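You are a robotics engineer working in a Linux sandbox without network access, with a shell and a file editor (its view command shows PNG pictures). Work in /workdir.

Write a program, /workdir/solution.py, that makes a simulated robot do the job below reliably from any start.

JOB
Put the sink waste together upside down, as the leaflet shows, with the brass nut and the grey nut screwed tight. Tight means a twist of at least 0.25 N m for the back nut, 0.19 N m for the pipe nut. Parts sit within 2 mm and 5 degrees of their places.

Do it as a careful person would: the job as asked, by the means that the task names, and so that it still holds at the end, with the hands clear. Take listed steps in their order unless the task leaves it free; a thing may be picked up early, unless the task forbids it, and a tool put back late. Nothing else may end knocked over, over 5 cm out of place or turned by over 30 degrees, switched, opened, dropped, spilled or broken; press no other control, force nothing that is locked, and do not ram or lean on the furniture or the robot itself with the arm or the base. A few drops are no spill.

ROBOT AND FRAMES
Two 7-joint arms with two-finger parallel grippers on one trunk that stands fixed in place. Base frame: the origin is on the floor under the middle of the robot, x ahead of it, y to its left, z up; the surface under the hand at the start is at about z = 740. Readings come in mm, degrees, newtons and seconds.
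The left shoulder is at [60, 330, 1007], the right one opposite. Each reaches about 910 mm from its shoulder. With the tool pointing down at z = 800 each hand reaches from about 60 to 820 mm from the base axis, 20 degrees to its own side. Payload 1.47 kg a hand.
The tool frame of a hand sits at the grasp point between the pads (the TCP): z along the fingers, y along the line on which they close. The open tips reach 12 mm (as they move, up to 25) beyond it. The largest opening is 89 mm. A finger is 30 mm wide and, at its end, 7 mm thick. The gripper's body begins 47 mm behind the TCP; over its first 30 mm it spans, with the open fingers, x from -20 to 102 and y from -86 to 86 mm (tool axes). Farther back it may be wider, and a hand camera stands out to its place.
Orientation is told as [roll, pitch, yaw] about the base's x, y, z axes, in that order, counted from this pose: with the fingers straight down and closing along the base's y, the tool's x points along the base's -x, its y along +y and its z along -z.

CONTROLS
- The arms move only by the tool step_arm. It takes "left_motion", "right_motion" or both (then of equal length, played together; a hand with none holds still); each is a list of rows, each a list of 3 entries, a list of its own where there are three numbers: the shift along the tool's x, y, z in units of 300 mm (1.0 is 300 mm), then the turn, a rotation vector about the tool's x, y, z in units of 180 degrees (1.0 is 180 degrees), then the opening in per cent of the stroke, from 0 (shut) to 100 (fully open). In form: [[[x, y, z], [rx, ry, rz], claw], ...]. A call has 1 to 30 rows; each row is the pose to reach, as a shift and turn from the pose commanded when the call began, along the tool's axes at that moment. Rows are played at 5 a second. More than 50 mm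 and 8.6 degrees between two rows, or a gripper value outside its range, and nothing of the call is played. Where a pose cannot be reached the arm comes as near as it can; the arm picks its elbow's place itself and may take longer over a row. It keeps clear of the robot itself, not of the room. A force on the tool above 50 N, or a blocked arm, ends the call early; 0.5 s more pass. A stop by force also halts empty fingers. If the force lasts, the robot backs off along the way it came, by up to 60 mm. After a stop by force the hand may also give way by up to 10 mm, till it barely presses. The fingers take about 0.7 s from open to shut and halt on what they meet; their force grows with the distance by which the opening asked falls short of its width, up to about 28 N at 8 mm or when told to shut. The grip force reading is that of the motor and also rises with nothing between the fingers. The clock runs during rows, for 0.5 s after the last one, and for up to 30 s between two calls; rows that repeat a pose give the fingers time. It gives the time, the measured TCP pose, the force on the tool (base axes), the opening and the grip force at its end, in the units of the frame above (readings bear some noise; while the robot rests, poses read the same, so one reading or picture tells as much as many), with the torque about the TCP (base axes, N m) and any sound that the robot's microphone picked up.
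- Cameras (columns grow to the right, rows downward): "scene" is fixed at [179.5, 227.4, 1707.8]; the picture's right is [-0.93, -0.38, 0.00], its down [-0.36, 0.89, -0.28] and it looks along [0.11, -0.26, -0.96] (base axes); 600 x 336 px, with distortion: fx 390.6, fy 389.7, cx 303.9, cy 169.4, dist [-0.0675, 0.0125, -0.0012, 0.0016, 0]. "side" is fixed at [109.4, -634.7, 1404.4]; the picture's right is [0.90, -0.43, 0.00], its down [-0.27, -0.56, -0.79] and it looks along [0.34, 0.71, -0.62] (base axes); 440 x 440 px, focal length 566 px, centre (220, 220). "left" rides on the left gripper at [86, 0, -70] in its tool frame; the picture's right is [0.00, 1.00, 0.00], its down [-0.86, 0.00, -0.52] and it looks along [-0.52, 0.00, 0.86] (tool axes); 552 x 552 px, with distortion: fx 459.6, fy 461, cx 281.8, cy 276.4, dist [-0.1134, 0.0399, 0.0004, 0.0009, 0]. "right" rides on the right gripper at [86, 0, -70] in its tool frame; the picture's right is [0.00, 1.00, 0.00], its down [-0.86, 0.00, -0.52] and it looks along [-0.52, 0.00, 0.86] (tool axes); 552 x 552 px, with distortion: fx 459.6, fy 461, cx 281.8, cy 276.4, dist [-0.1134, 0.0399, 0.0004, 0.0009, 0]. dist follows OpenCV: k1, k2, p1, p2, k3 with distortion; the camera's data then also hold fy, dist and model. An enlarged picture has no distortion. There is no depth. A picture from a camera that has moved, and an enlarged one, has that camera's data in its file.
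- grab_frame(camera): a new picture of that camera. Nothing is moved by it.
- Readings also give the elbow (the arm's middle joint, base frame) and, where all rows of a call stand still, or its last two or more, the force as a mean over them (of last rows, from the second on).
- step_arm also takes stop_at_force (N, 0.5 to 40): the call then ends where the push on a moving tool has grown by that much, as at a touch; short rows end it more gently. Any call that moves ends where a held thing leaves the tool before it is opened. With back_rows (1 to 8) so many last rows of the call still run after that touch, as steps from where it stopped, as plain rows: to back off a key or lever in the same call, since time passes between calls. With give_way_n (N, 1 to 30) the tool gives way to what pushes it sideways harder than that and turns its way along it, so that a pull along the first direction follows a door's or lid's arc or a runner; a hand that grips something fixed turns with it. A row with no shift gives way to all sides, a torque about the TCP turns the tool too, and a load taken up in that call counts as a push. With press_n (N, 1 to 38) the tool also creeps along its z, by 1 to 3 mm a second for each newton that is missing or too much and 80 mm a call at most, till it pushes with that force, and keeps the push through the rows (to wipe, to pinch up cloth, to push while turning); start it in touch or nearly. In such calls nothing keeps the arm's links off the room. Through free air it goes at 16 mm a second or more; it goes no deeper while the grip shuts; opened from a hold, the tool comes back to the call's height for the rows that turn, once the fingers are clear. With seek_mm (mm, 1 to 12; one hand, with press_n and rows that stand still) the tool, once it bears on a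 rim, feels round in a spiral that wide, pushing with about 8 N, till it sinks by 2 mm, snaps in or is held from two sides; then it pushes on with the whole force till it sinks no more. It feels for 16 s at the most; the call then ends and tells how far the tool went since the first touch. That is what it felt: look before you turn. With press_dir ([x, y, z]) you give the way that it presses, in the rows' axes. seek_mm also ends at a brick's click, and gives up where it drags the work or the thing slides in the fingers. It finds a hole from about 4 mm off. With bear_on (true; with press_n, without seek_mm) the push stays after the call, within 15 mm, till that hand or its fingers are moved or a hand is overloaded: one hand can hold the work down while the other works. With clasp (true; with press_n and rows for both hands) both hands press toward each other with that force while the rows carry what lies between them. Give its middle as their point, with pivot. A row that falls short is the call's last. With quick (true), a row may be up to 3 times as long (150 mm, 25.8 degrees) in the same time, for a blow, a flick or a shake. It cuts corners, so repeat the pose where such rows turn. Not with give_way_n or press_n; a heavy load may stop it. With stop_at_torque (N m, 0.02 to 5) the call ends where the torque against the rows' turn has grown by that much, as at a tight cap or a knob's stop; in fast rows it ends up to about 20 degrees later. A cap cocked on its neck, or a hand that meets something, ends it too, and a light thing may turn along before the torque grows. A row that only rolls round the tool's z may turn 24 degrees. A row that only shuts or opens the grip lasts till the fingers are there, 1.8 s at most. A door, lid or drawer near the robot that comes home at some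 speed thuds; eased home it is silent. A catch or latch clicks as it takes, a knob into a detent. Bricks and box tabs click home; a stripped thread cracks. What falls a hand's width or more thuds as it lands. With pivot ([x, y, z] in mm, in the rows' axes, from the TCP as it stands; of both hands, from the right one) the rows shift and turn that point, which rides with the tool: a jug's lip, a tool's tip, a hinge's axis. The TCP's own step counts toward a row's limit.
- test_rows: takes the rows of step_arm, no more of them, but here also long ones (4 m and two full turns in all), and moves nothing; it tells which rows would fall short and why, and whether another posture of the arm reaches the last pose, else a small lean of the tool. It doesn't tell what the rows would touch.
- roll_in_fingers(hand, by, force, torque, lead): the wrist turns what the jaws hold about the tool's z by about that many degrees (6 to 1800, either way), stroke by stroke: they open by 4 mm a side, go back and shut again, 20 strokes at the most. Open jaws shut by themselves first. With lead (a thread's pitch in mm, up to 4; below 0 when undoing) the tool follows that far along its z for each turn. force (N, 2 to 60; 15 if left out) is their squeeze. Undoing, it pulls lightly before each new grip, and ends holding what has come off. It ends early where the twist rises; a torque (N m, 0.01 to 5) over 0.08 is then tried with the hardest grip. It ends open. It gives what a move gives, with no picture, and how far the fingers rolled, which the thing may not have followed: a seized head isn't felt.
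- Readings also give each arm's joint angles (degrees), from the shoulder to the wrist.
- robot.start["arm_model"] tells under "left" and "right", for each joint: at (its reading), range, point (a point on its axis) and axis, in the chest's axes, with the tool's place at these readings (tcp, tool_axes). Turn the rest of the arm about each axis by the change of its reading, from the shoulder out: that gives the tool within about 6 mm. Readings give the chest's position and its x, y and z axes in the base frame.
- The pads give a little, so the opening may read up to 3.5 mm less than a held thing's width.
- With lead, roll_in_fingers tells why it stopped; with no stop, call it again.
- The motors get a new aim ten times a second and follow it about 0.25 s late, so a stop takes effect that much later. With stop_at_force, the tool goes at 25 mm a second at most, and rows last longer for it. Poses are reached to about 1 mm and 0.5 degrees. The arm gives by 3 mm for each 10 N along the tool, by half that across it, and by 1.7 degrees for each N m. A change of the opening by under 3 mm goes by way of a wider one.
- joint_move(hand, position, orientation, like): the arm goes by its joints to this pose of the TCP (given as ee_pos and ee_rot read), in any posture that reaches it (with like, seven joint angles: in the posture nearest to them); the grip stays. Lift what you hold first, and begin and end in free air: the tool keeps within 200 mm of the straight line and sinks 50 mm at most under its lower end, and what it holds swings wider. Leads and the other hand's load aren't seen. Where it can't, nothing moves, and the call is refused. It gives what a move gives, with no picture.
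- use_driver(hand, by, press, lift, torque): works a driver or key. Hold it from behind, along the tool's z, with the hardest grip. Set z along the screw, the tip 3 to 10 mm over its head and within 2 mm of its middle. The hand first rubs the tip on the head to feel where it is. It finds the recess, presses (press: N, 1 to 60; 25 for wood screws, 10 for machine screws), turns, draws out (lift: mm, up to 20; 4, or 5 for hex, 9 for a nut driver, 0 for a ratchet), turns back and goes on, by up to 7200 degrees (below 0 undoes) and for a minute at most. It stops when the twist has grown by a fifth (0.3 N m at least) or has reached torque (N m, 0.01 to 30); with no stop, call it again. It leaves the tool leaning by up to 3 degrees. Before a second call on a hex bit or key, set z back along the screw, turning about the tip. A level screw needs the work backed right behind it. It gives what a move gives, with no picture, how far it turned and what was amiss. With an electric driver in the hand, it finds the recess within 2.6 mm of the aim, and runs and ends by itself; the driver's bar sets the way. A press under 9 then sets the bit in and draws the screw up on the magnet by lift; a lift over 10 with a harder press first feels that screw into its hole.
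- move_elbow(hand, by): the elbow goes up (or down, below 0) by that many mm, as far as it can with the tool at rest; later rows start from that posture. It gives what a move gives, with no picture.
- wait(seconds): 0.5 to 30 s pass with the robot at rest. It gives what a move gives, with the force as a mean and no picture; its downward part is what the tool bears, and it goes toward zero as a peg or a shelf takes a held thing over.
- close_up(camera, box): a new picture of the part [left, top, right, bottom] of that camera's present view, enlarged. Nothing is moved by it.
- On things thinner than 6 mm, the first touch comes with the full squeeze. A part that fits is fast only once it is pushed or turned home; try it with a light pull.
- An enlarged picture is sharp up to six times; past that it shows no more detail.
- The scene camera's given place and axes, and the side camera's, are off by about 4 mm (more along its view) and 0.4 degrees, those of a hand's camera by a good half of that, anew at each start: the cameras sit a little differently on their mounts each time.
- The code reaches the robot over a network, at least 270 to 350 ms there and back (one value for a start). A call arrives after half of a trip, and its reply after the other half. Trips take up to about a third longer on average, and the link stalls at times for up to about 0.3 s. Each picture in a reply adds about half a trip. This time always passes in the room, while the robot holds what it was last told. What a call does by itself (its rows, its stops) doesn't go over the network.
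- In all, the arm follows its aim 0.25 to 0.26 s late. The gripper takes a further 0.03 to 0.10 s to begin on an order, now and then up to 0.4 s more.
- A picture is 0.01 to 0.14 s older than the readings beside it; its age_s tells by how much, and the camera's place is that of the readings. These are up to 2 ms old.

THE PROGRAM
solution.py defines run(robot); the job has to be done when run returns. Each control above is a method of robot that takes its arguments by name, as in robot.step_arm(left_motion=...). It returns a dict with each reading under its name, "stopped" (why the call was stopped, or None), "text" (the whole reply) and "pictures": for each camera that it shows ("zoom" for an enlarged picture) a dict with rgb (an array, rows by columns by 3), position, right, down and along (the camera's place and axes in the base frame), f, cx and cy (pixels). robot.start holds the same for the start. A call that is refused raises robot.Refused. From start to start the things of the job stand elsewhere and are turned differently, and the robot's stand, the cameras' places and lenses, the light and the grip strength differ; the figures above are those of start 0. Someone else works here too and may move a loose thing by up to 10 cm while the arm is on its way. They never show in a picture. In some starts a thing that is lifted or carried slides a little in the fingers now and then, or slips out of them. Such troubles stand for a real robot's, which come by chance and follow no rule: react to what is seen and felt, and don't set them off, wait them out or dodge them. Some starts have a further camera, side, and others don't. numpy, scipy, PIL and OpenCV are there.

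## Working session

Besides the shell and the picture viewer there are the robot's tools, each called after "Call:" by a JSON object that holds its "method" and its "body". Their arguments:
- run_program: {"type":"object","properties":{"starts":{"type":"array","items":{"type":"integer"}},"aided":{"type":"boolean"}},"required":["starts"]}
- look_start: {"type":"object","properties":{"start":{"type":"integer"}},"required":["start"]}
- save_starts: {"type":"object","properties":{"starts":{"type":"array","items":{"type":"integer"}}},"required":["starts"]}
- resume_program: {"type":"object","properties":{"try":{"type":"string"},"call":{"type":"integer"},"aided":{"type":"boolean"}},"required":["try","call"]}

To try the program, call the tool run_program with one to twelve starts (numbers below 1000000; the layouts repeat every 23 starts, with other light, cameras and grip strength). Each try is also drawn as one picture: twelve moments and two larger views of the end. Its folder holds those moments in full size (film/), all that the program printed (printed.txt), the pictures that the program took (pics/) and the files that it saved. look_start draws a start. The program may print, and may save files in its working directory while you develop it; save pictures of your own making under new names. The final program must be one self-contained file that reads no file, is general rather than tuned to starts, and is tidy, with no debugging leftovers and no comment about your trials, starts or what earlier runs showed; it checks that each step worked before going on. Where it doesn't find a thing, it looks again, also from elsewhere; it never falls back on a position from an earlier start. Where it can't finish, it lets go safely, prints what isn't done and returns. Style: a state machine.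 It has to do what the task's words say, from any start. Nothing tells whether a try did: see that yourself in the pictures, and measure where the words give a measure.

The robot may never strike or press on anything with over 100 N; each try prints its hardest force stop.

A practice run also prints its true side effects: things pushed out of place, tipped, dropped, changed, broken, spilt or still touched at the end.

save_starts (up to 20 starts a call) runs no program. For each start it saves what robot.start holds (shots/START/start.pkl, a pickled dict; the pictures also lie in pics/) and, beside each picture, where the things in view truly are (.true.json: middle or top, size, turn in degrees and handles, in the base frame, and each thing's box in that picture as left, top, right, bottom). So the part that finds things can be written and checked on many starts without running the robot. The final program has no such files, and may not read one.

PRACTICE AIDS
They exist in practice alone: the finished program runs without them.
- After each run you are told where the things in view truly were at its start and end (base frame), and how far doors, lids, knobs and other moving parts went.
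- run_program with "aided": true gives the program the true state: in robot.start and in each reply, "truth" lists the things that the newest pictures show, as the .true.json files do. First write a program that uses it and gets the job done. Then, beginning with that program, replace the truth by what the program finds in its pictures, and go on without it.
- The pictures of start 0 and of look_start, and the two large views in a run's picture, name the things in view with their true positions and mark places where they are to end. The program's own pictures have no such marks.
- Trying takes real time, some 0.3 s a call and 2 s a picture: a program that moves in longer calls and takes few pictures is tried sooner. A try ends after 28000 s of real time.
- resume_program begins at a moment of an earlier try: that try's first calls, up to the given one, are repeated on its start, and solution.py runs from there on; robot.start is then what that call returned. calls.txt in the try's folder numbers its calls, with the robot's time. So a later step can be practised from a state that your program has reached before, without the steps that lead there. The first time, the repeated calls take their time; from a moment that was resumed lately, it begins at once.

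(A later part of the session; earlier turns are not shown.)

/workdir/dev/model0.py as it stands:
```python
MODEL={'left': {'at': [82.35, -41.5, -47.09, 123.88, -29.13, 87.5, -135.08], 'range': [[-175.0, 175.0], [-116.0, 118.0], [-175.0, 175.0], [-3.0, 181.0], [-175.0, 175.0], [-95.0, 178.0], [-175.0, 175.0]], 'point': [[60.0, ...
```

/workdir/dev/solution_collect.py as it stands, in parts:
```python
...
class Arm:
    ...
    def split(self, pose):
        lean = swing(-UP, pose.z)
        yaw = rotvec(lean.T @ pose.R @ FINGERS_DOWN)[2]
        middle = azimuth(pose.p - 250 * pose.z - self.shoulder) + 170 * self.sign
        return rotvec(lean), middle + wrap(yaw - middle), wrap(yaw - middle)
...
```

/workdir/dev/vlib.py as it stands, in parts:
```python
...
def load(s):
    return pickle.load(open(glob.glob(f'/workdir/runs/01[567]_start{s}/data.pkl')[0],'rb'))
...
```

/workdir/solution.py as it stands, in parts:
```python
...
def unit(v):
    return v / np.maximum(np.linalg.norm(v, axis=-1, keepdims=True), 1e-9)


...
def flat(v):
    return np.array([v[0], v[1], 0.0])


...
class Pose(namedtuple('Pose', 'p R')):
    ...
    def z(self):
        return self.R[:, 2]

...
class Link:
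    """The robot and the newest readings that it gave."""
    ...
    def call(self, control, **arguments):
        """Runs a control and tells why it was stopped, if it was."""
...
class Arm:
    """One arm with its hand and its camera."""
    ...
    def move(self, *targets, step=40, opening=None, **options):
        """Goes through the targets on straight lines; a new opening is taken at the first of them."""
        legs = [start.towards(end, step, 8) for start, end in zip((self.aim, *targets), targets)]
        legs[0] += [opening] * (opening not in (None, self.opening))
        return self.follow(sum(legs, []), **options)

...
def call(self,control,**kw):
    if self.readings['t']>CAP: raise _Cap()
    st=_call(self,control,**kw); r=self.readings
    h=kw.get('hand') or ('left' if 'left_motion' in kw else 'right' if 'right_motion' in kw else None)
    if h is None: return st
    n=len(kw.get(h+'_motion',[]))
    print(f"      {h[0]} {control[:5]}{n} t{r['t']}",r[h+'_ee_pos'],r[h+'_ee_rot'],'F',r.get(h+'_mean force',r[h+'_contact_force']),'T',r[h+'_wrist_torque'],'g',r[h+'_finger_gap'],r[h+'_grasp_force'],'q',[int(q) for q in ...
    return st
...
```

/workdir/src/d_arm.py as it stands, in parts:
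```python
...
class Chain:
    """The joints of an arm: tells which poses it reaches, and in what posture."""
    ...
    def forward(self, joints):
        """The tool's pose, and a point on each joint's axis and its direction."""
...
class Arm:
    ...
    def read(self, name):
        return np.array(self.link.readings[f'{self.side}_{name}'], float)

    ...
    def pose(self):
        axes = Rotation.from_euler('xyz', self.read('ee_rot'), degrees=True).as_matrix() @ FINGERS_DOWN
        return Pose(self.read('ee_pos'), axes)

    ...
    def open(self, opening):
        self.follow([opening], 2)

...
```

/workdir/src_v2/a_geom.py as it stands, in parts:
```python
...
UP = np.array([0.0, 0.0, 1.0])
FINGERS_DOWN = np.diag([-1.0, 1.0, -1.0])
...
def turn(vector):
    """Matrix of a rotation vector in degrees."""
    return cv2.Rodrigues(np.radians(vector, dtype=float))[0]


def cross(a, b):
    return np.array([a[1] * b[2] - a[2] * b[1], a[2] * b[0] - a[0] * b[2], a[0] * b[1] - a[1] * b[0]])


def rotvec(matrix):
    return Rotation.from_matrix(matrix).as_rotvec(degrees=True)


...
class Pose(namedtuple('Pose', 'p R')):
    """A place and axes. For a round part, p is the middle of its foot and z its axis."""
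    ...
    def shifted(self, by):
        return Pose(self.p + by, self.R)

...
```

```bash
cd /workdir; cat > dev/nuts.py <<'E'
import sys,re,glob
for f in sorted(glob.glob(f'runs/{sys.argv[1]}_start*/printed.txt')):
    print('==',f); st=''; out=[]; prev=None
    for l in open(f):
        if l.startswith('STATE'):
            st=l.split()[1]
            if st in('reach_nut',): out.append('\n  '+' '.join(l.split()[2:5]))
            continue
        m=re.match(r'\s+(\w) step_(\d+) t([\d.]+) (\[.*?\]) (\[.*?\]) F (\[.*?\]) T (\[.*?\]) g (\S+) (\S+)',l)
        if m:
            p,r,F,T=[eval(m.group(i)) for i in (4,5,6,7)]
            if 'torque=0.10' in l:
                out.append(('S' if 'TORQUE' in l else 's')+(f'{(prev[1][2]-r[2]+30)%360-30:.0f}' if 'TORQUE' in l else ''))
            elif 'ress_n' in l and 'torque=' in l:
                out.append(f"[{'STOP' if 'TORQUE' in l else 'run'} {(prev[1][2]-r[2]+30)%360-30:.0f}deg T0 {prev[3][2]} T{T[2]} d({p[0]-prev[0][0]:.0f},{p[1]-prev[0][1]:.0f})]")
            prev=p,r,F,T
        if 'REL' in l: out.append('rel'+l.split()[-1])
        if 'Setback' in l: out.append('\n   !!'+l.strip())
    print(' '.join(out)[:int(sys.argv[2]) if len(sys.argv)>2 else 1500])
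E
python dev/nuts.py 027 1100
```

```text
== runs/027_start75/printed.txt

  back nut t267.5 s s s s s s S26 rel-17.0 [STOP 7deg T0 0.16 T0.03 d(4,3)] rel-16.0 [run 14deg T0 0.03 T0.39 d(9,4)] rel-14.0 
  back nut t384.6 S2 rel-14.0 [STOP 5deg T0 -0.02 T-0.03 d(5,4)] rel-14.0 [STOP 12deg T0 -0.03 T0.02 d(8,4)] rel-13.0 
   !!Setback: the back nut is not to be seen on the stack 
  back nut t425.8 S8 rel-13.0 [STOP 9deg T0 -0.04 T0.0 d(7,4)] rel-13.0 [run 14deg T0 0.0 T0.35 d(10,4)] rel-13.0 
   !!Setback: the collar seal sticks on its way down 
  pipe nut t606.1 
   !!Setback: the right arm does not reach its place 
  pipe nut t613.8 
   !!Setback: the right arm does not reach its place 
  pipe nut t621.2 s s s s s s s s s s s s s s s s S42 rel-126.0 [STOP 10deg T0 -0.03 T0.03 d(2,3)] rel-123.0 [run 15deg T0 0.03 T0.21 d(5,6)] rel-122.0
== runs/027_start77/printed.txt

   !!Setback: the rubber washer is not on the stack 
  back nut t312.9 s s s s s s S25 rel-169.0 [STOP 12deg T0 0.06 T0.0 d(4,-7)] rel-166.0 [run 15deg T0 0.0 T0.4 d(2,-10)] rel-166.0 
  back nut t430.4 
   !!Setback: the fingers did not close on the back nut 
  back nut t456.9 S17 rel-165.0 [STOP 8deg T0 0.0 T-0.05 d(3,-6)] rel-165.0 [run 14deg T0 -0.05 T0.31 d(2,-10)] rel-165.0 
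   !!Setback: the back nut is not to be seen on the stack 
  back nut t503.2 S10 rel-165.0 [STOP 6deg T0 -0.04 T-0.01 d(3,-5)] rel-164.0 [STOP 13deg T0 -0.01 T0.01 d(4,-9)] rel-165.0 
   !!Setback: the back nut is not to be seen on the stack 
  back nut t550.5 S44 rel-165.0 [STOP 10deg T0 -0.04 T-0.02 d(2,-7)] rel-164.0 [run 14deg T0 -0.02 T0.26 d(2,-9)] rel-163.0 
   !!Setback: the back nut is not to be seen on the stack 
  back nut t602.7 S4 rel-164.0 [STOP 6deg T0 -0.02 T-0.02 d(3,-5)] rel-164.0 [STOP 5deg T0 -0.02 T-0.04 d(6,-5)] rel-163.0 
   !!Setback: the back nut is not to be seen on the stack 
  back nut t651.4 S9 rel-163.0 [STOP 6deg T0 -0.02 T0.03 d(7,1)] rel-163.0 [run 14deg T0 0.03 T0.37 d(11,
== runs/027_start78/printed.txt

  back nut t257.9 s s s s s s S46 rel163.0 [STOP 6deg T0 -0.02 T-0.03 d(5,3)] rel166.0 [STOP 10deg T0 -0.02 T0.05 d(8,5)] rel166.0 
   !!Setback: the back nut is not to be seen on the stack 
  back nut t388.4 S26 rel166.0 [STOP 8deg T0 0.02 T-0.02 d(5,4)] rel166.0 [run 15deg T0 -0.02 T0.33 d(10,2)] rel167.0 
   !!Setback: the back nut is not to be seen on the stack 
  back nut t435.7 S2 rel167.0 [STOP 6deg T0 0.0 T-0.1 d(5,3)] rel168.0 [run 15deg T0 -0.03 T0.39 d(11,4)] rel168.0 
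  pipe nut t584.6 s s s s s s s s s s s s s s s S90 rel-146.0 [STOP 17deg T0 -0.03 T0.01 d(5,-1)] rel-134.0 [run 14deg T0 0.01 T0.25 d(7,-5)] rel-132.0
== runs/027_start80/printed.txt

  back nut t248.0 s s s s s s S30 rel-1.0 [STOP 7deg T0 -0.04 T0.01 d(4,3)] rel3.0 [STOP 14deg T0 0.01 T0.02 d(9,2)] rel4.0 
   !!Setback: the back nut is not to be seen on the stack 
  back nut t367.9 S18 rel4.0 [STOP 12deg T0 0.05 T0.04 d(6,4)] rel4.0 [run 15deg T0 0.04 T0.33 d(11,4)] rel5.0 
   !!Setback: the back nut is not to be seen on the stack 
  back nut t413.6 S16 rel5.0 [STOP 8deg T0 0.0 T0.0 d(6,3)] rel5.0 [STOP 11deg T0 0.01 T-0.02 d(10,4)] rel5.0 
   !!Setback: the back nut is not to be seen on the stack 
  back nut t460.5 S18 rel6.0 [STOP 9deg T0 0.09 T0.03 d(6,3)] rel6.0 [STOP 14deg T0 0.03 T0.02 d(10,1)] rel6.0 
   !!Setback: the back nut is not to be seen on the stack 
  back nut t508.2 s S3 rel6.0 [STOP 7deg T0 0.08 T-0.06 d(6,4)] rel6.0 [STOP 7deg T0 -0.06 T-0.01 d(6,7)] rel6.0 
   !!Setback: the back nut is not to be seen on the stack 
  back nut t561.6 S12 rel7.0 [STOP 7deg T0 -0.05 T-0.02 d(6,3)] rel7.0 [run 14deg T0 -0.02 T0.36 d(9,1)] rel7.0 
   !!Setback: the stack is not where it was 
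  pipe nut t722.8 s s s s s s s s s s s s s s s s s S2 rel-47.0 [STOP 7d
== runs/027_start81/printed.txt

  back nut t273.1 s s s s s S240 rel11.0 [STOP 9deg T0 0.0 T0.01 d(3,2)] rel19.0 [STOP 9deg T0 0.03 T0.02 d(8,4)] rel19.0 
   !!Setback: the back nut is not to be seen on the stack 
  back nut t393.3 S4 rel19.0 [STOP 8deg T0 -0.12 T-0.03 d(5,4)] rel20.0 [STOP 14deg T0 -0.03 T0.0 d(7,5)] rel20.0 
   !!Setback: the back nut is not to be seen on the stack 
  back nut t442.9 S3 rel21.0 [STOP 10deg T0 -0.13 T0.01 d(6,4)] rel20.0 [run 14deg T0 0.01 T0.38 d(10,4)] rel21.0 
  pipe nut t617.4 s s s s s s s s s s s s s s S53 rel36.0 [STOP 10deg T0 -0.03 T-0.01 d(4,-1)] rel40.0 [run 15deg T0 -0.01 T0.25 d(7,-4)] rel42.0
== runs/027_start83/printed.txt

   !!Setback: the fingers did not close on the back nut 
  back nut t361.9 s s s s s s S27 rel-18.0 [STOP 8deg T0 0.02 T0.0 d(5,3)] rel-12.0 [STOP 10deg T0 0.0 T0.05 d(7,3)] rel-11.0 
   !!Setback: the collar seal sticks on its way down 
  pipe nut t623.1 
   !!Setback: the right arm does not reach its place 
  pipe nut t632.5 
   !!Setback: the right arm does not reach its place 
  pipe nut t640.6 
   !!Setback: the right arm does not reach its place 
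  pipe nut t649.5 
   !!Setback: the right arm does not reach its place 
  pipe nut t661.4 s s s s s s s s s s s s s s s s s s s s S66 rel-92.0 [STOP 15deg T0 -0.07 T0.0 d(3,5)] rel-89.0 [run 15deg T0 0.0 T0.19 d(7,3)] rel-89.0
== runs/027_start85/printed.txt

  back nut t279.4 s s s s s S239 rel13.0 [STOP 12deg T0 -0.1 T0.01 d(5,3)] rel18.0 [run 14deg T0 0.01 T0.38 d(9,2)] rel20.0 
  back nut t388.8 
   !!Setback: the fingers did not close on the back nut 
  back nut t412.9 S17 rel20.0 [STOP 16deg T0 0.11 T0.0 d(7,2)] rel20.0 [run 14deg T0 0.0 T0.29 d(10,2)] rel21.0 
   !!Setback: the back nut is not to be seen on the stack 
  back nut t459.9 S13 rel20.0 [STOP 9deg T0 0.05 T0.01 d(7,4)] rel21.0 [STOP 13deg T0 0.01 T-0.01 d(10,2)] rel21.0 
   !!Setback: the back nut is not to be seen on the stack 
  back nut t508.0 S26 rel21.0 [STOP 7deg T0 0.05 T-0.04 d(6,4)] rel21.0 [run 14deg T0 -0.04 T0.35 d(10,1)] rel22.0 
   !!Setback: the back nut is not to be seen on the stack 
  back nut t554.7 S18 rel22.0 [STOP 6deg T0 -0.03 T0.01 d(4,1)] rel22.0 [STOP 8deg T0 -0.03 T0.0 d(8,3)] rel22.0 
   !!Setback: the back nut is not to be seen on the stack 
  back nut t601.0 S3 rel22.0 [STOP 6deg T0 -0.09 T0.04 d(6,3)] rel22.0 [run 14deg T0 0.04 T0.45 d(11,3)] rel23.0 
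   !!Setback: the back nut is not to be seen on the stack 
  back nut t649.3 S17 rel22.0 
== runs/027_start86/printed.txt

  back nut t293.7 s s s s s s S5 rel-14.0 [STOP 10deg T0 -0.11 T0.01 d(5,3)] rel-11.0 [run 14deg T0 0.01 T0.41 d(9,4)] rel-9.0 
   !!Setback: the back nut is not to be seen on the stack 
  back nut t415.9 S0 rel-9.0 [STOP 7deg T0 0.02 T0.02 d(5,3)] rel-10.0 [STOP 10deg T0 0.02 T0.0 d(8,5)] rel-9.0 
   !!Setback: the back nut is not to be seen on the stack 
  back nut t456.3 S10 rel-9.0 [STOP 7deg T0 0.03 T-0.01 d(4,4)] rel-9.0 [STOP 13deg T0 -0.02 T-0.02 d(9,4)] rel-9.0 
   !!Setback: the back nut is not to be seen on the stack 
  back nut t504.0 S12 rel-8.0 [STOP 6deg T0 0.01 T0.01 d(5,3)] rel-9.0 [STOP 10deg T0 -0.03 T-0.02 d(8,5)] rel-8.0 
   !!Setback: the back nut is not to be seen on the stack 
  back nut t554.7 S52 rel-9.0 [STOP 6deg T0 -0.09 T0.0 d(4,3)] rel-8.0 [STOP 7deg T0 0.0 T-0.02 d(7,5)] rel-8.0 
   !!Setback: the back nut is not to be seen on the stack 
  back nut t601.2 S10 rel-8.0 [STOP 6deg T0 0.02 T0.01 d(5,4)] rel-8.0 [run 14deg T0 0.01 T0.33 d(10,4)] rel-8.0 
   !!Setback: the back nut is not to be seen on the stack 
  back nut t653.2 S23 rel-7.0 [STOP 8deg T0 
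== runs/027_start87/printed.txt

  back nut t261.6 s s s s s S240 rel11.0 [STOP 9deg T0 0.0 T0.0 d(3,-4)] rel16.0 [run 15deg T0 0.0 T0.33 d(2,-10)] rel18.0 
   !!Setback: the back nut is not to be seen on the stack 
  back nut t389.0 S17 rel17.0 [STOP 11deg T0 0.02 T0.01 d(4,-8)] rel18.0 [run 14deg T0 0.01 T0.28 d(2,-10)] rel18.0 
   !!Setback: the back nut is not to be seen on the stack 
  back nut t436.3 S30 rel19.0 [STOP 8deg T0 0.03 T0.0 d(4,-5)] rel19.0 [STOP 8deg T0 0.0 T0.01 d(4,-8)] rel19.0 
   !!Setback: the back nut is not to be seen on the stack 
  back nut t481.3 S12 rel19.0 [STOP 6deg T0 -0.01 T0.0 d(2,-5)] rel19.0 [run 14deg T0 0.0 T0.38 d(3,-10)] rel20.0 
   !!Setback: the collar seal sticks on its way down 
   !!Setback: the tail pipe sticks on its way down 
   !!Setback: the tail pipe sticks on its way down 
  pipe nut t734.6 
   !!Setback: the right arm does not reach its place 
  pipe nut t744.1 
   !!Setback: the right arm does not reach its place 
  pipe nut t753.5 
   !!Setback: the right arm does not reach its place 
  pipe nut t762.7 
   !!Setback: the right arm does not reach its place 
  p
== runs/027_start89/printed.txt

  back nut t243.1 s s s s s s S19 rel14.0 [STOP 8deg T0 -0.03 T0.02 d(3,-5)] rel17.0 [run 14deg T0 0.02 T0.32 d(4,-10)] rel18.0 
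   !!Setback: the collar seal sticks on its way down 
   !!Setback: the tail pipe sticks on its way down 
   !!Setback: the tail pipe sticks on its way down 
   !!Setback: the tail pipe sticks on its way down 
  pipe nut t589.4 
   !!Setback: the right arm does not reach its place 
  pipe nut t600.1 
   !!Setback: the right arm does not reach its place 
  pipe nut t608.4 s s s s s s s s s s s s s s s s S43 rel12.0 [STOP 12deg T0 0.0 T-0.04 d(3,4)] rel18.0 [run 15deg T0 -0.04 T0.3 d(8,3)] rel20.0
== runs/027_start91/printed.txt

  back nut t263.6 s s s s s s S35 rel154.0 [STOP 8deg T0 -0.01 T0.03 d(6,2)] rel157.0 [run 14deg T0 0.03 T0.34 d(8,4)] rel158.0 
  pipe nut t503.4 s s s s s S2 rel-84.0 [run 40deg T0 0.0 T0.11 d(-3,-6)] rel-46.0 
  pipe nut t580.5 s s s s s s s s S2 rel-76.0 [run 40deg T0 0.03 T0.06 d(-2,-5)] rel-38.0 
  pipe nut t676.5 s s s S1 rel-169.0 [STOP 4deg T0 0.01 T-0.01 d(1,0)] rel-167.0 [STOP 5deg T0 -0.01 T0.0 d(2,2)] rel-166.0
== runs/027_start95/printed.txt

  back nut t271.1 s s s s s s S24 rel0.0 [STOP 8deg T0 0.08 T0.02 d(5,0)] rel2.0 [STOP 14deg T0 0.02 T0.01 d(11,-0)] rel3.0 
   !!Setback: the back nut is not to be seen on the stack 
  back nut t393.4 S5 rel3.0 [STOP 3deg T0 -0.03 T0.04 d(7,2)] rel4.0 [STOP 7deg T0 0.04 T0.04 d(9,3)] rel5.0 
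   !!Setback: the back nut is not to be seen on the stack 
  back nut t438.1 s S4 rel4.0 [STOP 10deg T0 0.04 T0.0 d(6,2)] rel5.0 [run 15deg T0 0.0 T0.14 d(13,1)] rel5.0 
   !!Setback: the back nut is not to be seen on the stack 
  back nut t491.6 
   !!Setback: there is no way to turn the back nut 
  back nut t501.9 
   !!Setback: there is no way to turn the back nut 
  back nut t511.8 
   !!Setback: there is no way to turn the back nut 
  back nut t523.5 
   !!Setback: there is no way to turn the back nut 
  back nut t534.8 
   !!Setback: there is no way to turn the back nut 
  back nut t548.7 
   !!Setback: there is no way to turn the back nut 
  back nut t559.1 
   !!Setback: there is no way to turn the back nut 
  back nut t568.2 
   !!Setback: there is no way to turn the back nut
```

```bash
cd /workdir; cat dev/build.sh; cat dev/vlib.py | head -30; cat > dev/stiff.py <<'E'
import sys,re,glob,pickle,numpy as np
src=''.join(open(f'src/{n}.py').read() for n in 'a_geom b_model c_vision d_arm'.split()); exec(src)
from scipy.optimize import nnls
S=pickle.load(open('shots/0/start.pkl','rb')); chest=Pose(np.array(S['chest position']),np.array(S['chest axes']).T)
CH={s[0]:Chain(S['arm_model'][s],chest) for s in('left','right')}
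def P(p,r): return Pose(np.array(p),Rotation.from_euler('xyz',r,degrees=True).as_matrix()@FINGERS_DOWN)
A=[];B=[];K=[]
for f in sorted(glob.glob('runs/027_start*/printed.txt')):
    prev=None; st=''
    for l in open(f):
        if l.startswith('STATE'): st=l.split()[1]
        m=re.match(r'\s+(\w) step_(\d+) t([\d.]+) (\[.*?\]) (\[.*?\]) F (\[.*?\]) T (\[.*?\]) g (\S+) (\S+) q (\[.*?\])',l)
        if not m: continue
        p,r,F,T,q=[np.array(eval(m.group(i)),float) for i in (4,5,6,7,10)]; pose=P(p,r); kind=None
        if st=='reach_nut' and m.group(2)=='3' and F[2]>8: aim=prev.shifted(-7.5*UP); kind='light'
        if 'ress_n' in l and 'torque=' in l and 'TORQUE' not in l and m.group(2)=='11': aim=Pose(prev.p,turn(-UP*15)@prev.R); kind='press'
        if kind:
            tool,pts,ax=CH[m.group(1)].forward(q); J=np.c_[np.cross(ax,tool.p-pts)/1000,ax].T
            tau=J.T@np.r_[F,T]; a=J*tau*np.array([1000]*3+[57.3*4]*3)[:,None]; b=np.r_[pose.p-aim.p,4*rotvec(pose.R@aim.R.T)]
            keep=[0,1,2,3,4,5] if kind=='light' else [0,1,3,4,5]
            A.append(a[keep]);B.append(b[keep]);K.append(kind)
        prev=pose
print(len(K),K.count('light'))
c,res=nnls(np.vstack(A),np.concatenate(B)); print('compliance rad/Nm',c*1000,'stiff',1/np.maximum(c,1e-9),'rms',res/np.sqrt(len(np.concatenate(B))))
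np.set_printoptions(precision=1,suppress=True,linewidth=200)
for a,b,k in list(zip(A,B,K))[::6]: print(k,b,a@c)
G=np.array([[1,0],[1,0],[1,0],[1,0],[0,1],[0,1],[0,1]]); c2,res=nnls(np.vstack(A)@G,np.concatenate(B)); print(1/c2,res/np.sqrt(len(np.concatenate(B))))
print(S['arm_model']['right'])
E
OMP_NUM_THREADS=1 python dev/stiff.py
```

```text
cd /workdir
if [ "$1" = clean ]; then cat src/*.py > solution.py
elif [ -n "$1" ]; then (cat src/*.py; sed -e "/^#EXP/r $1" dev/dbg.py) > solution.py
else cat src/*.py dev/dbg.py > solution.py; fi
python -m py_compile solution.py && wc -l solution.py
import pickle,glob,sys,time,os
src=''.join(open(f).read() for f in sorted(glob.glob('/workdir/src/[a-c]_*.py')))
exec(src)
ID=Pose(np.zeros(3),np.eye(3))
def load(s):
    return pickle.load(open(glob.glob(f'/workdir/runs/01[567]_start{s}/data.pkl')[0],'rb'))
def mkview(e,mount=ID): return View(e['pic'],Pose(*e['pose']),float(e['gap']),mount)
BY={p.name:p for p in PARTS}
def overlay(view,items,up=2,fingers=False):
    im=cv2.resize(view.rgb,None,fx=up,fy=up,interpolation=cv2.INTER_CUBIC)
    for k,(part,pose) in enumerate(items):
        pts,_=part.sketch(pose,view.eye)[:2]; pts=pts[view.shows(pts,items[:k]+items[k+1:])]
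        for u,v in (view.project(pts)+.5)*up-.5: cv2.circle(im,(int(u*16),int(v*16)),14,(255,0,255),-1,cv2.LINE_AA,4)
    if fingers:
        for lo,hi in view.fingers:
            c=np.array([[x,y,z] for x in (lo[0],hi[0]) for y in (lo[1],hi[1]) for z in (lo[2],hi[2])])
            if view.camera.to_local(view.hand.to_world(c))[:,2].min()<5: continue
            h=cv2.convexHull((view.project(view.hand.to_world(c))*up).astype(np.int32)); cv2.polylines(im,[h],True,(255,255,0))
    return im
def imsave(f,ims,cols):
    h=max(i.shape[0] for i in ims);w=max(i.shape[1] for i in ims)
    M=np.zeros((h*((len(ims)+cols-1)//cols),w*cols,3),np.uint8)
    for k,i in enumerate(ims): M[k//cols*h:k//cols*h+i.shape[0],k%cols*w:k%cols*w+i.shape[1]]=i
    cv2.imwrite(f,M[...,::-1])
93 62
compliance rad/Nm [ 1.49519373  1.35429776  1.92553868  0.40656252  3.71300148  0.
 37.99357545] stiff [6.68809653e+02 7.38390058e+02 5.19335191e+02 2.45964629e+03
 2.69323889e+02 1.00000000e+09 2.63202394e+01] rms 1.9156246600790663
light [ 0.5  0.4  7.4  0.5 -1.   0. ] [ 1.5  1.4  4.2  1.5 -1.4 -0. ]
press [ 4.7  5.5  0.  -3.3  0.4] [ 5.5  1.5  0.4 -2.5  2.4]
light [-0.3 -0.3  7.4  1.5 -0.5 -1.6] [ 1.2 -1.6  5.2 -1.4 -1.4  0.5]
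light [ 2.4  1.7  6.5  0.4 -2.5 -2.4] [ 0.9  1.5  3.1  1.2 -1.1 -0.3]
press [ 6.6 -4.6 -2.9  0.2  2.8] [ 2.8 -3.5 -1.8 -1.2  2.5]
light [ 0.7  1.5  7.3  1.  -0.6  0.4] [ 1.5  1.3  4.6  1.3 -1.3  0.1]
light [0.8 0.8 7.2 1.4 0.9 0. ] [ 0.6  2.1  3.6  1.5 -1.   0.1]
light [ 1.2  1.5  7.4  1.1 -2.2 -0.2] [ 1.8  1.6  5.3  1.7 -1.5  0.2]
press [ 9.9  2.5  0.5 -1.9  2. ] [ 6.3  2.9  3.7 -4.7  2.2]
press [10.9  3.2 -0.  -2.3  2.4] [ 7.5  3.1  3.7 -5.9  3.9]
light [ 0.3  0.5  7.2 -0.2  1.3 -0. ] [ 2.2  1.   4.5  1.3 -1.5 -0.5]
light [ 0.8  0.2  7.7  0.7 -1.5  0.4] [ 2.   0.9  5.3  1.3 -1.5 -0. ]
light [ 0.5 -0.5  7.6 -0.2  0.5 -0. ] [ 1.8 -0.3  4.2 -0.9 -1.3 -0. ]
press [ 2.9 -9.5 -0.4 -1.6  2.8] [ 3.4 -7.5 -5.6 -5.1  2.6]
light [0.9 1.3 7.6 0.4 0.7 0. ] [ 0.8  1.8  3.9  1.4 -1.2  0.2]
light [ 1.  -0.1  7.7  1.2  0.5  0. ] [ 1.5  2.   4.9  1.  -1.8  0.2]
[1063.2 1001.5] 2.1783032767266195
{'at': [47.35, -17.64, -10.08, 117.74, -3.09, 79.66, -141.72], 'range': [[-175.0, 175.0], [-116.0, 118.0], [-175.0, 175.0], [-3.0, 181.0], [-175.0, 175.0], [-95.0, 178.0], [-175.0, 175.0]], 'point': [[60.0, -330.0, 0.0], [60.0, -330.0, 0.0], [-0.1, -395.3, 279.2], [40.0, -365.3, 294.9], [317.9, -151.1, 309.5], [317.9, -151.1, 309.5], [377.5, -104.0, 212.5]], 'axis': [[0.0, 0.0, 1.0], [-0.7356, 0.6775, 0.0], [-0.2053, -0.2229, 0.953], [-0.6113, 0.7897, 0.053], [0.772, 0.6097, -0.1796], [-0.6198, 0.7848, 0.0], [0.0, 0.0, -1.0]], 'slides': [False, False, False, False, False, False, False], 'tcp': [377.5, -104.0, 62.7], 'tool_axes': [[-1.0, -0.0003, 0.0], [-0.0003, 1.0, 0.0], [0.0, 0.0, -1.0]]}
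```

```bash
cd /workdir; for s in 75 83 89; do echo == $s; grep -B14 -A3 -m1 "collar seal sticks" runs/027_start$s/printed.txt | sed -E "s/ q \[[^]]*\]//" | cut -c1-250; done; echo; grep -B14 -m1 "tail pipe sticks" runs/027_start89/printed.txt | cut -c1-300
```

```text
== 75
    SEE v58 sink waste 0.41 [414.5  54.5 765.2] tilt 0.0 err [-3.5 -3.5 -5.8] tilt 0
STATE align collar seal t479.5 cpu107
      r step_3 t482.0 [414.3, 55.0, 844.1] [0.4, 0.0, -74.7] F [0.1, 0.2, 0.0] T [0.0, -0.04, 0.0] g 40.4 28.0   
    SEE v59 collar seal 0.86 [414.3  55.2 821.5] tilt 0.1 err [0.3 0.2 0.5] tilt 0
    SEE v59 sink waste 0.46 [417.2  51.  764.1] tilt 0.0 err [-0.8 -7.  -6.9] tilt 0
STATE align collar seal t482.0 cpu108
      r step_2 t484.5 [417.0, 51.4, 844.1] [0.4, 0.0, -74.8] F [0.0, 0.0, -0.2] T [-0.03, -0.02, 0.02] g 40.4 27.9   
    SEE v60 collar seal 0.85 [417.1  51.5 821.5] tilt 0.2 err [0.1 0.5 0.5] tilt 0
    SEE v60 sink waste 0.47 [418.7  51.4 766.7] tilt 0.0 err [ 0.7 -6.6 -4.3] tilt 0
STATE insert collar seal t484.5 cpu109
      r step_4 t487.0 [419.4, 51.4, 824.4] [0.4, 0.0, -74.8] F [1.2, 0.2, 1.8] T [-0.02, -0.04, 0.03] g 40.4 28.1   
      r step_8 t488.8 [417.9, 51.4, 824.2] [0.2, -0.6, -74.7] F [0.4, -1.1, 1.9] T [-0.02, 0.0, -0.01] g 40.4 27.7 STOP5 TOUCH  _force=12.00
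      r step_1 t506.2 [421.4, 51.5, 824.3] [0.3, -0.2, -75.6] F [-0.12, -0.41, 7.94] T [0.06, 0.11, 0.02] g 40.4 27.7  ['the right tool went since the first touch: [3.2, 0.1, 0.0]'] ress_n=10.00 eek_mm=3.00
      r step_2 t507.5 [420.5, 49.6, 824.2] [0.3, -0.2, -74.7] F [0.0, -0.4, 1.7] T [-0.01, 0.01, 0.0] g 40.4 27.7   
Setback: the collar seal sticks on its way down
STATE recover collar seal t507.5 cpu109
STATE find_stack collar seal t507.5 cpu109
      r step_8 t510.1 [422.4, 19.3, 973.8] [0.3, 30.7, -89.9] F [0.4, -0.5, 0.3] T [-0.01, -0.01, 0.03] g 40.4 27.9   
== 83
    SEE v63 sink waste 0.43 [444.7  46.4 765.8] tilt 0.0 err [ 0.7 -5.6 -5.2] tilt 0
STATE align collar seal t494.8 cpu109
      r step_2 t497.3 [445.6, 45.6, 845.8] [0.0, -0.5, -60.0] F [-0.4, -0.6, 0.5] T [-0.01, 0.01, -0.01] g 39.7 20.9   
    SEE v64 collar seal 0.84 [445.7  45.9 821.7] tilt 0.2 err [-0.3 -0.1  0.7] tilt 0
    SEE v64 sink waste 0.48 [447.7  45.  766.2] tilt 0.0 err [ 3.7 -7.  -4.8] tilt 0
STATE align collar seal t497.3 cpu109
      r step_2 t499.7 [448.0, 44.7, 845.6] [0.0, -0.5, -60.0] F [-0.4, -0.4, 0.2] T [0.01, -0.02, -0.03] g 39.7 21.0   
    SEE v65 collar seal 0.84 [448.2  45.  821.7] tilt 0.2 err [ 0.2 -0.   0.7] tilt 0
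    SEE v65 sink waste 0.49 [448.1  45.2 767. ] tilt 0.0 err [ 4.1 -6.8 -4. ] tilt 0
STATE insert collar seal t499.7 cpu110
      r step_4 t502.2 [448.4, 44.8, 825.7] [-0.2, -0.9, -60.0] F [-0.1, -1.0, 0.4] T [-0.04, -0.03, 0.0] g 39.7 20.6   
      r step_8 t504.2 [447.1, 44.5, 825.9] [-0.3, -0.3, -60.0] F [-0.4, -0.9, 1.4] T [-0.02, 0.01, 0.0] g 39.7 20.3 STOP5 TOUCH  _force=12.00
      r step_1 t521.8 [448.6, 48.4, 825.2] [0.0, -0.4, -60.8] F [-0.05, -0.16, 7.88] T [-0.02, 0.08, 0.01] g 39.7 21.5  ['the right tool went since the first touch: [0.9, 3.4, -0.6]'] ress_n=10.00 eek_mm=3.00
      r step_2 t523.0 [449.7, 45.9, 825.2] [-0.3, -0.7, -59.9] F [-1.5, 0.1, 1.6] T [-0.01, 0.0, -0.01] g 39.7 21.1   
Setback: the collar seal sticks on its way down
STATE recover collar seal t523.0 cpu110
STATE find_stack collar seal t523.0 cpu110
      r step_8 t525.7 [468.1, 7.6, 973.3] [0.3, 31.4, -59.8] F [1.0, 0.6, 0.2] T [-0.01, -0.02, 0.0] g 39.7 20.8   
== 89
      l step_8 t382.4 [535.1, -68.9, 849.2] [-0.3, -0.3, -120.2] F [0.9, 0.8, 0.5] T [-0.03, 0.0, -0.01] g 40.7 28.0   
      l step_3 t383.9 [535.1, -68.9, 845.4] [-0.3, -0.3, -120.2] F [-0.3, -0.21, -0.12] T [-0.01, 0.02, 0.0] g 40.7 27.6   
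    SEE v46 collar seal 0.81 [535.4 -69.4 820.5] tilt 0.3 err [ 0.4 -0.4 -0.5] tilt 0
    SEE v46 sink waste 0.43 [534.3 -72.8 764.6] tilt 0.0 err [-3.7 -1.8 -6.4] tilt 0
STATE align collar seal t383.9 cpu77
      l step_2 t386.4 [534.8, -71.1, 845.5] [-0.8, -0.4, -120.2] F [-0.4, -0.4, 0.0] T [0.01, 0.04, 0.01] g 40.7 27.9   
      l step_3 t387.9 [534.2, -71.7, 845.0] [-0.2, -0.7, -120.2] F [0.06, 0.11, 0.15] T [-0.01, 0.01, 0.05] g 40.7 27.5   
    SEE v47 collar seal 0.82 [534.2 -72.5 820.3] tilt 0.2 err [ 0.2 -0.5  0.3] tilt 0
    SEE v47 sink waste 0.43 [533.5 -75.3 767.3] tilt 0.0 err [-4.5 -4.3 -3.7] tilt 0
STATE insert collar seal t387.9 cpu78
      l step_4 t390.4 [533.3, -75.3, 826.2] [-0.2, -0.7, -120.2] F [-0.6, 0.4, 0.3] T [0.01, 0.02, 0.0] g 40.7 28.1   
      l step_8 t392.5 [533.8, -75.1, 826.2] [-0.3, -0.3, -120.2] F [-0.5, -0.4, -0.2] T [0.0, 0.01, 0.02] g 40.7 28.2 STOP6 TOUCH  _force=12.00
      l step_1 t410.0 [533.7, -78.3, 825.7] [-0.1, -0.4, -120.8] F [-0.25, 0.22, 7.9] T [0.1, 0.0, -0.05] g 40.7 27.8  ['the left tool went since the first touch: [0.1, -3.3, -0.3]'] ress_n=10.00 eek_mm=3.00
      l step_2 t411.3 [530.9, -78.9, 825.7] [-0.1, -0.3, -120.3] F [1.9, 0.2, 3.1] T [0.04, -0.02, -0.02] g 40.7 27.3   
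Setback: the collar seal sticks on its way down
STATE recover collar seal t411.3 cpu78
STATE find_stack collar seal t411.3 cpu78
      l step_9 t414.2 [497.1, -92.3, 975.7] [-0.5, 30.8, -149.8] F [0.1, -0.3, 0.2] T [0.03, -0.02, 0.0] g 40.7 27.9   

STATE approach tail pipe t433.3 cpu80
      l step_11 t451.0 [606.2, -218.6, 892.5] [-0.4, -30.0, -74.9] F [-0.01, -0.3, -0.16] T [-0.01, 0.03, -0.01] g 48.0 0.1 q [39, 50, 3, 64, 20, 41, 133]   
    SEE v52 tail pipe 0.81 [ 608.3 -227.8  795.2] tilt 0.4 err [0.3 0.2 0.2] tilt 0
STATE grasp tail pipe t451.0 cpu93
      l step_4 t453.5 [605.5, -218.1, 877.5] [0.1, -30.2, -75.1] F [0.1, 1.0, -0.4] T [0.02, -0.03, 0.04] g 48.0 0.2 q [39, 50, 4, 66, 20, 38, 132]   
      l step_12 t456.8 [604.9, -218.6, 830.9] [0.4, -29.8, -75.2] F [0.9, -0.1, 0.4] T [-0.01, 0.02, 0.0] g 48.0 0.0 q [39, 54, 4, 67, 21, 34, 131]   _force=6.00
      l step_3 t458.6 [605.0, -218.6, 831.3] [0.4, -29.8, -75.3] F [-0.09, 0.04, -0.04] T [0.01, 0.01, 0.01] g 31.6 27.9 q [39, 54, 4, 67, 21, 34, 131]   
STATE align tail pipe t458.6 cpu93
      l step_10 t461.9 [537.4, -84.8, 905.5] [0.0, -29.9, -90.1] F [-0.3, -0.1, -0.1] T [0.01, 0.0, -0.01] g 31.6 27.3 q [24, 24, 12, 102, 30, 39, 103]   
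    SEE v53 tail pipe 0.80 [537.6 -95.8 868.9] tilt 1.9 err [ 0.6 -0.8 -1.1] tilt 0
    SEE v53 collar seal 0.78 [538.7 -78.7 794.3] tilt 0.0 err [0.7 0.3 0.3] tilt 0
STATE insert tail pipe t461.9 cpu94
      l step_5 t464.7 [538.8, -66.3, 889.4] [0.9, -31.6, -90.4] F [0.1, -0.1, -0.3] T [0.04, 0.01, 0.02] g 31.6 28.0 q [21, 24, 14, 106, 34, 36, 97]   
      l step_7 t466.9 [538.6, -66.7, 883.9] [1.0, -31.7, -90.4] F [-3.5, 3.4, 8.0] T [0.03, 0.14, -0.05] g 31.6 27.7 q [21, 24, 14, 106, 35, 35, 96]   _force=12.00
Setback: the tail pipe sticks on its way down
```

```bash
cd /workdir; cat dev/explib.py; cat dev/e8.py; grep -nE "t ?=? ?(364\.4|368\.0|371\.6)" runs/027_start75/calls.txt | cut -c1-200; head -3 runs/027_start75/calls.txt | cut -c1-200; grep -A3 -m2 "STATE tighten pipe" runs/027_start78/printed.txt | cut -c1-250
```

```text
import numpy as np, cv2, pickle
from scipy.spatial.transform import Rotation as Rot
from PIL import Image
R0=np.diag([-1.,1.,-1.])
def rpy2R(r): return Rot.from_euler('xyz',r,degrees=True).as_matrix()@R0
def R2rpy(R): return Rot.from_matrix(R@R0).as_euler('xyz',degrees=True)
class Arm:
    def __init__(s,rb,hand,world):
        s.rb=rb;s.h=hand;s.w=world;s.claw=100;s.sync()
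    def sync(s): s.cp=s.p;s.cR=s.R
    @property
    def p(s): return np.array(s.w['r'][s.h+'_ee_pos'],float)
    @property
    def R(s): return rpy2R(s.w['r'][s.h+'_ee_rot'])
    def go(s,p=None,R=None,claw=None,step=45,astep=8,hold=0,**kw):
        p0,Ra=s.cp,s.cR
        p=p0 if p is None else np.array(p,float); R=Ra if R is None else R
        if claw is not None: s.claw=claw
        d=Ra.T@(p-p0); rv=Rot.from_matrix(Ra.T@R).as_rotvec(degrees=True)
        n=int(max(1,np.ceil(np.linalg.norm(d)/step),np.ceil(np.linalg.norm(rv)/astep)))
        if n+hold>30:
            s.go(p0+(p-p0)/2,Ra@Rot.from_rotvec(rv/2,degrees=True).as_matrix(),claw,step,astep,**kw)
            return s.go(p,R,claw,step,astep,hold,**kw)
        rows=[[list(d*k/n/300),list(rv*k/n/180),s.claw] for k in range(1,n+1)]
        rows+= [rows[-1]]*hold
        r=s.call('step_arm',**{s.h+'_motion':rows},**kw)
        s.cp,s.cR=p,R
        if r['stopped']: s.sync()
        print('     err',(s.p-s.cp).round(1),Rot.from_matrix(s.R@s.cR.T).as_rotvec(degrees=True).round(1))
        return r
    def call(s,name,**kw):
        r=getattr(s.rb,name)(**kw); s.w['r']=r
        h=s.h
        print(name,{k:v for k,v in kw.items() if 'motion' not in k},'t',r['t'],r[h+'_ee_pos'],r[h+'_ee_rot'],'F',r[h+'_contact_force'],'T',r[h+'_wrist_torque'],'gap',r[h+'_finger_gap'],r[h+'_grasp_force'],'stopped',r['stopped'],list(r.get('pictures',{})))
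        return r
def save(pic,name):
    Image.fromarray(pic['rgb']).save(name+'.png')
    pickle.dump(pic,open(name+'.pkl','wb'))
def proj(pic,P):
    P=np.atleast_2d(P)-pic['position']
    x=P@pic['right'];y=P@pic['down'];z=P@pic['along']
    x=x/z;y=y/z
    if 'dist' in pic:
        k1,k2,p1,p2,k3=pic['dist'];r2=x*x+y*y;f=1+k1*r2+k2*r2*r2+k3*r2**3
        x,y=x*f+2*p1*x*y+p2*(r2+2*x*x),y*f+p1*(r2+2*y*y)+2*p2*x*y
    return np.c_[pic['f']*x+pic['cx'],pic.get('fy',pic['f'])*y+pic['cy']]
CAM=np.array([86.,0,-70]); CAL=np.array([-0.518,0,0.855])
def zoom_at(robot,cam,pic,P,half):
    u,v=proj(pic,P)[0]
    z=(np.array(P)-pic['position'])@pic['along']
    h=half*pic['f']/z
    b=[int(max(0,u-h)),int(max(0,v-h)),int(min(551,u+h)),int(min(551,v+h))]
    return robot.close_up(camera=cam,box=b)['pictures']['zoom']
def aim(P,rpy,dist):
    R=rpy2R(rpy)
    return np.array(P)-R@(CAM+CAL*dist),R
def tip(gap): return -30+np.sqrt(55**2-(gap/2-8)**2)
def truth(robot,names=None,cam='scene'):
    r=robot.grab_frame(camera=cam)
    T={t['name']:t for t in r['truth']}
    for n in names or []:
        if n in T: print('   TRUE',n,T[n]['centre'],T[n].get('yaw'),T[n].get('tilt'),T[n].get('foot_top_z'))
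    return T,r['pictures'][cam]
def fine(a,p,R,**kw):
    a.go(p,R,hold=3,**kw)
    return a.go(p,R,hold=2)
ALL=['sink waste','collar seal','tail pipe','pipe nut','trap nut','cone seal']
def place(robot,a,part,yaw,foot,top,low):
    T=truth(robot,[part.name],('scene','side')); t=T[part.name]
    g=2*part.grip_radius; off=part.grip_height+tip_reach(g); R=tool_axes(yaw)
    G=Pose(np.r_[t['centre'][:2],t['foot_top_z'][0]+off],R)
    a.opening=g+16; a.move(Pose(np.r_[a.pose.p[:2],980],a.pose.R))
    a.jump(Pose(np.r_[G.p[:2],980],R)); a.move(G.shifted(UP*25)); a.settle(G.shifted(UP*25)); a.move(G,step=10); a.settle(G)
    a.open(0)
    W=np.array(truth(robot,[],(a.side,'scene'))['sink waste']['centre'],float)
    A=Pose(np.r_[W[:2],top+8+off],R)
    a.move(Pose(np.r_[G.p[:2],max(A.p[2],G.p[2]+110)],R),Pose(np.r_[A.p[:2],max(A.p[2],G.p[2]+110)],R),A); a.settle(A)
    T=truth(robot,[part.name,'sink waste','tail pipe'],(a.side,))
    A=a.pose.shifted(flat(np.array(T['sink waste' if part is PIPE else 'tail pipe']['centre'])-T[part.name]['centre'])); a.settle(A)
    z=top+8
    while z>low:
        z=max(low,z-(4 if z>top-26 else 15))
        if a.move(Pose(np.r_[A.p[:2],z+off],R),step=2,stop_at_force=8): break
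    truth(robot,[part.name,'tail pipe'],(a.side,))
    a.open(g+14); truth(robot,[part.name,'tail pipe'],(a.side,))
    a.move(Pose(np.r_[A.p[:2],960],R)); truth(robot,ALL,(a.side,))
def run(robot):
    link=Link(robot); robot.start['arm_model']=MODEL; robot.start['pictures']={s:robot.grab_frame(camera=s)['pictures'][s] for s in ('left','right')}
    link.call('wait',seconds=.5)
    a=Arm(link,'right')
    N=['pipe nut','sink waste']
    T=truth(robot,N,('right',)); c=np.array(T['pipe nut']['centre'],float)
    def grip(yaw,c):
        R=tool_axes(yaw,43); return Pose(c+UP*3-R@[0,0,12],R)
    a.opening=67; a.move(grip(-40,c)); a.settle()
    for newtons,sweep in ((15,15),(25,15),(36,15),(36,15),(36,-8),(36,30)):
        a.open(0); a.bear(newtons); truth(robot,N,('right',))
        for k in range(abs(sweep)//3):
            a.follow([a.aim.turned(-UP*t*np.sign(sweep),c) for t in (1,2,3)])
            T=truth(robot,[],('right',))
            print('CURVE',newtons,'tool %.1f'%azimuth(-a.pose.R[:,0]),'twist %.2f'%a.twist(c),'Fz',a.force[2],'waste',T['sink waste']['yaw'],'rel',wrap(T['sink waste']['yaw']-T['pipe nut']['yaw']))
        a.bear(0); a.open(67)
        T=truth(robot,N,('right',)); print('CURVE released rel',wrap(T['sink waste']['yaw']-T['pipe nut']['yaw']))
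        a.move(grip(-40,c)); a.settle()
    a.move(a.aim.shifted(UP*170)); a.jump(Pose(np.array([380,-100,980.]),tool_axes(-90)))
    place(robot,a,TRAP_NUT,-90,809,891,810)
    place(robot,a,CONE,180,812,891,827)
    for k in range(3): link.call('wait',seconds=3); truth(robot,['cone seal'],('right',))
    Image.fromarray(a.look(c+UP*30,70).rgb).save('done.png')
1 3.4 s joint_move
2 6.4 s step_arm
3 6.7 s grab_frame
STATE tighten pipe nut t719.1 cpu112
    REL start pipe nut (-91.0, [416.0, 7.0, 796.0]) 123.0 rel -146.0
      l step_19 t723.3 [419.9, 17.1, 810.4] [-0.3, 43.9, 82.9] F [-0.5, 1.2, 1.5] T [-0.04, 0.01, 0.01] g 52.6 28.2 q [24, 14, 4, 135, 76, 40, -133] STOP12 TORQUE  ress_n=21.00 torque=0.25
    REL factor 1.3 reached True pipe nut (-108.0, [419.0, 6.0, 796.0]) 118.0 rel -134.0
```

```bash
cd /workdir; grep -E " (364\.4|368\.0|371\.6) s" runs/027_start75/calls.txt; grep -E " (719\.1|723\.3) s" runs/027_start78/calls.txt; cat dev/model0.py | cut -c1-200; cat > dev/k1.py <<'E'
import pickle
def run(robot):
    link=Link(robot); robot.start['arm_model']=MODEL; robot.start['pictures']={s:robot.grab_frame(camera=s)['pictures'][s] for s in ('left','right')}
    link.call('wait',seconds=.5)
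    side='left' if link.readings['left_grasp_force']>10 else 'right'
    a=Arm(link,side); a.opening=0; base=a.pose; rng=np.random.default_rng(0); D=[]
    inward=unit(flat(a.chain.shoulder-base.p)); across=cross(UP,inward); vertical=abs(base.z[2])>.9
    def go(dz,din,dac=0,rin=0,rac=0,rz=0):
        a.move(Pose(base.p-UP*dz+inward*din+across*dac,turn(inward*rin+across*rac+UP*rz)@base.R),rest=3)
        F=a.read('mean force') if side+'_mean force' in link.readings else a.read('contact_force'); T=a.read('wrist_torque')
        T=(T+sum(np.array(robot.wait(seconds=.5)[side+'_wrist_torque']) for _ in range(2)))/3
        B=np.array([inward,across,UP]); D.append((tuple(a.aim),tuple(a.pose),F,T,a.joints))
        print(np.round([dz,din,dac,rin,rac,rz],1),'pose',(B@(a.pose.p-base.p)).round(1),(B@rotvec(a.pose.R@base.R.T)).round(1),'F',(B@F).round(1),'T',(B@T).round(2),a.joints,flush=True)
    top=15 if vertical else 9
    for dz in (0,top/3,top*2/3,top): go(dz,dz*.3)
    for args in ((.5,),(.7,),(.5,2),(.5,-2),(.5,0,1),(.5,0,-1),(.5,0,0,1),(.5,0,0,-1),(.5,0,0,2),(.5,0,0,-2),(.5,)): go(top,top*args[0],*args[1:])
    for dz in (top*2/3,top/3,0): go(dz,dz*.5)
    pickle.dump((side,D,link.readings['chest position'],link.readings['chest axes']),open('stiff.pkl','wb'))
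E
cat src/[a-d]_*.py dev/model0.py dev/k1.py > solution.py; python -m py_compile solution.py
```

```text
131 364.4 s step_arm
132 368.0 s step_arm
134 371.6 s step_arm
282 719.1 s step_arm
284 723.3 s step_arm
MODEL={'left': {'at': [82.35, -41.5, -47.09, 123.88, -29.13, 87.5, -135.08], 'range': [[-175.0, 175.0], [-116.0, 118.0], [-175.0, 175.0], [-3.0, 181.0], [-175.0, 175.0], [-95.0, 178.0], [-175.0, 175.0
```

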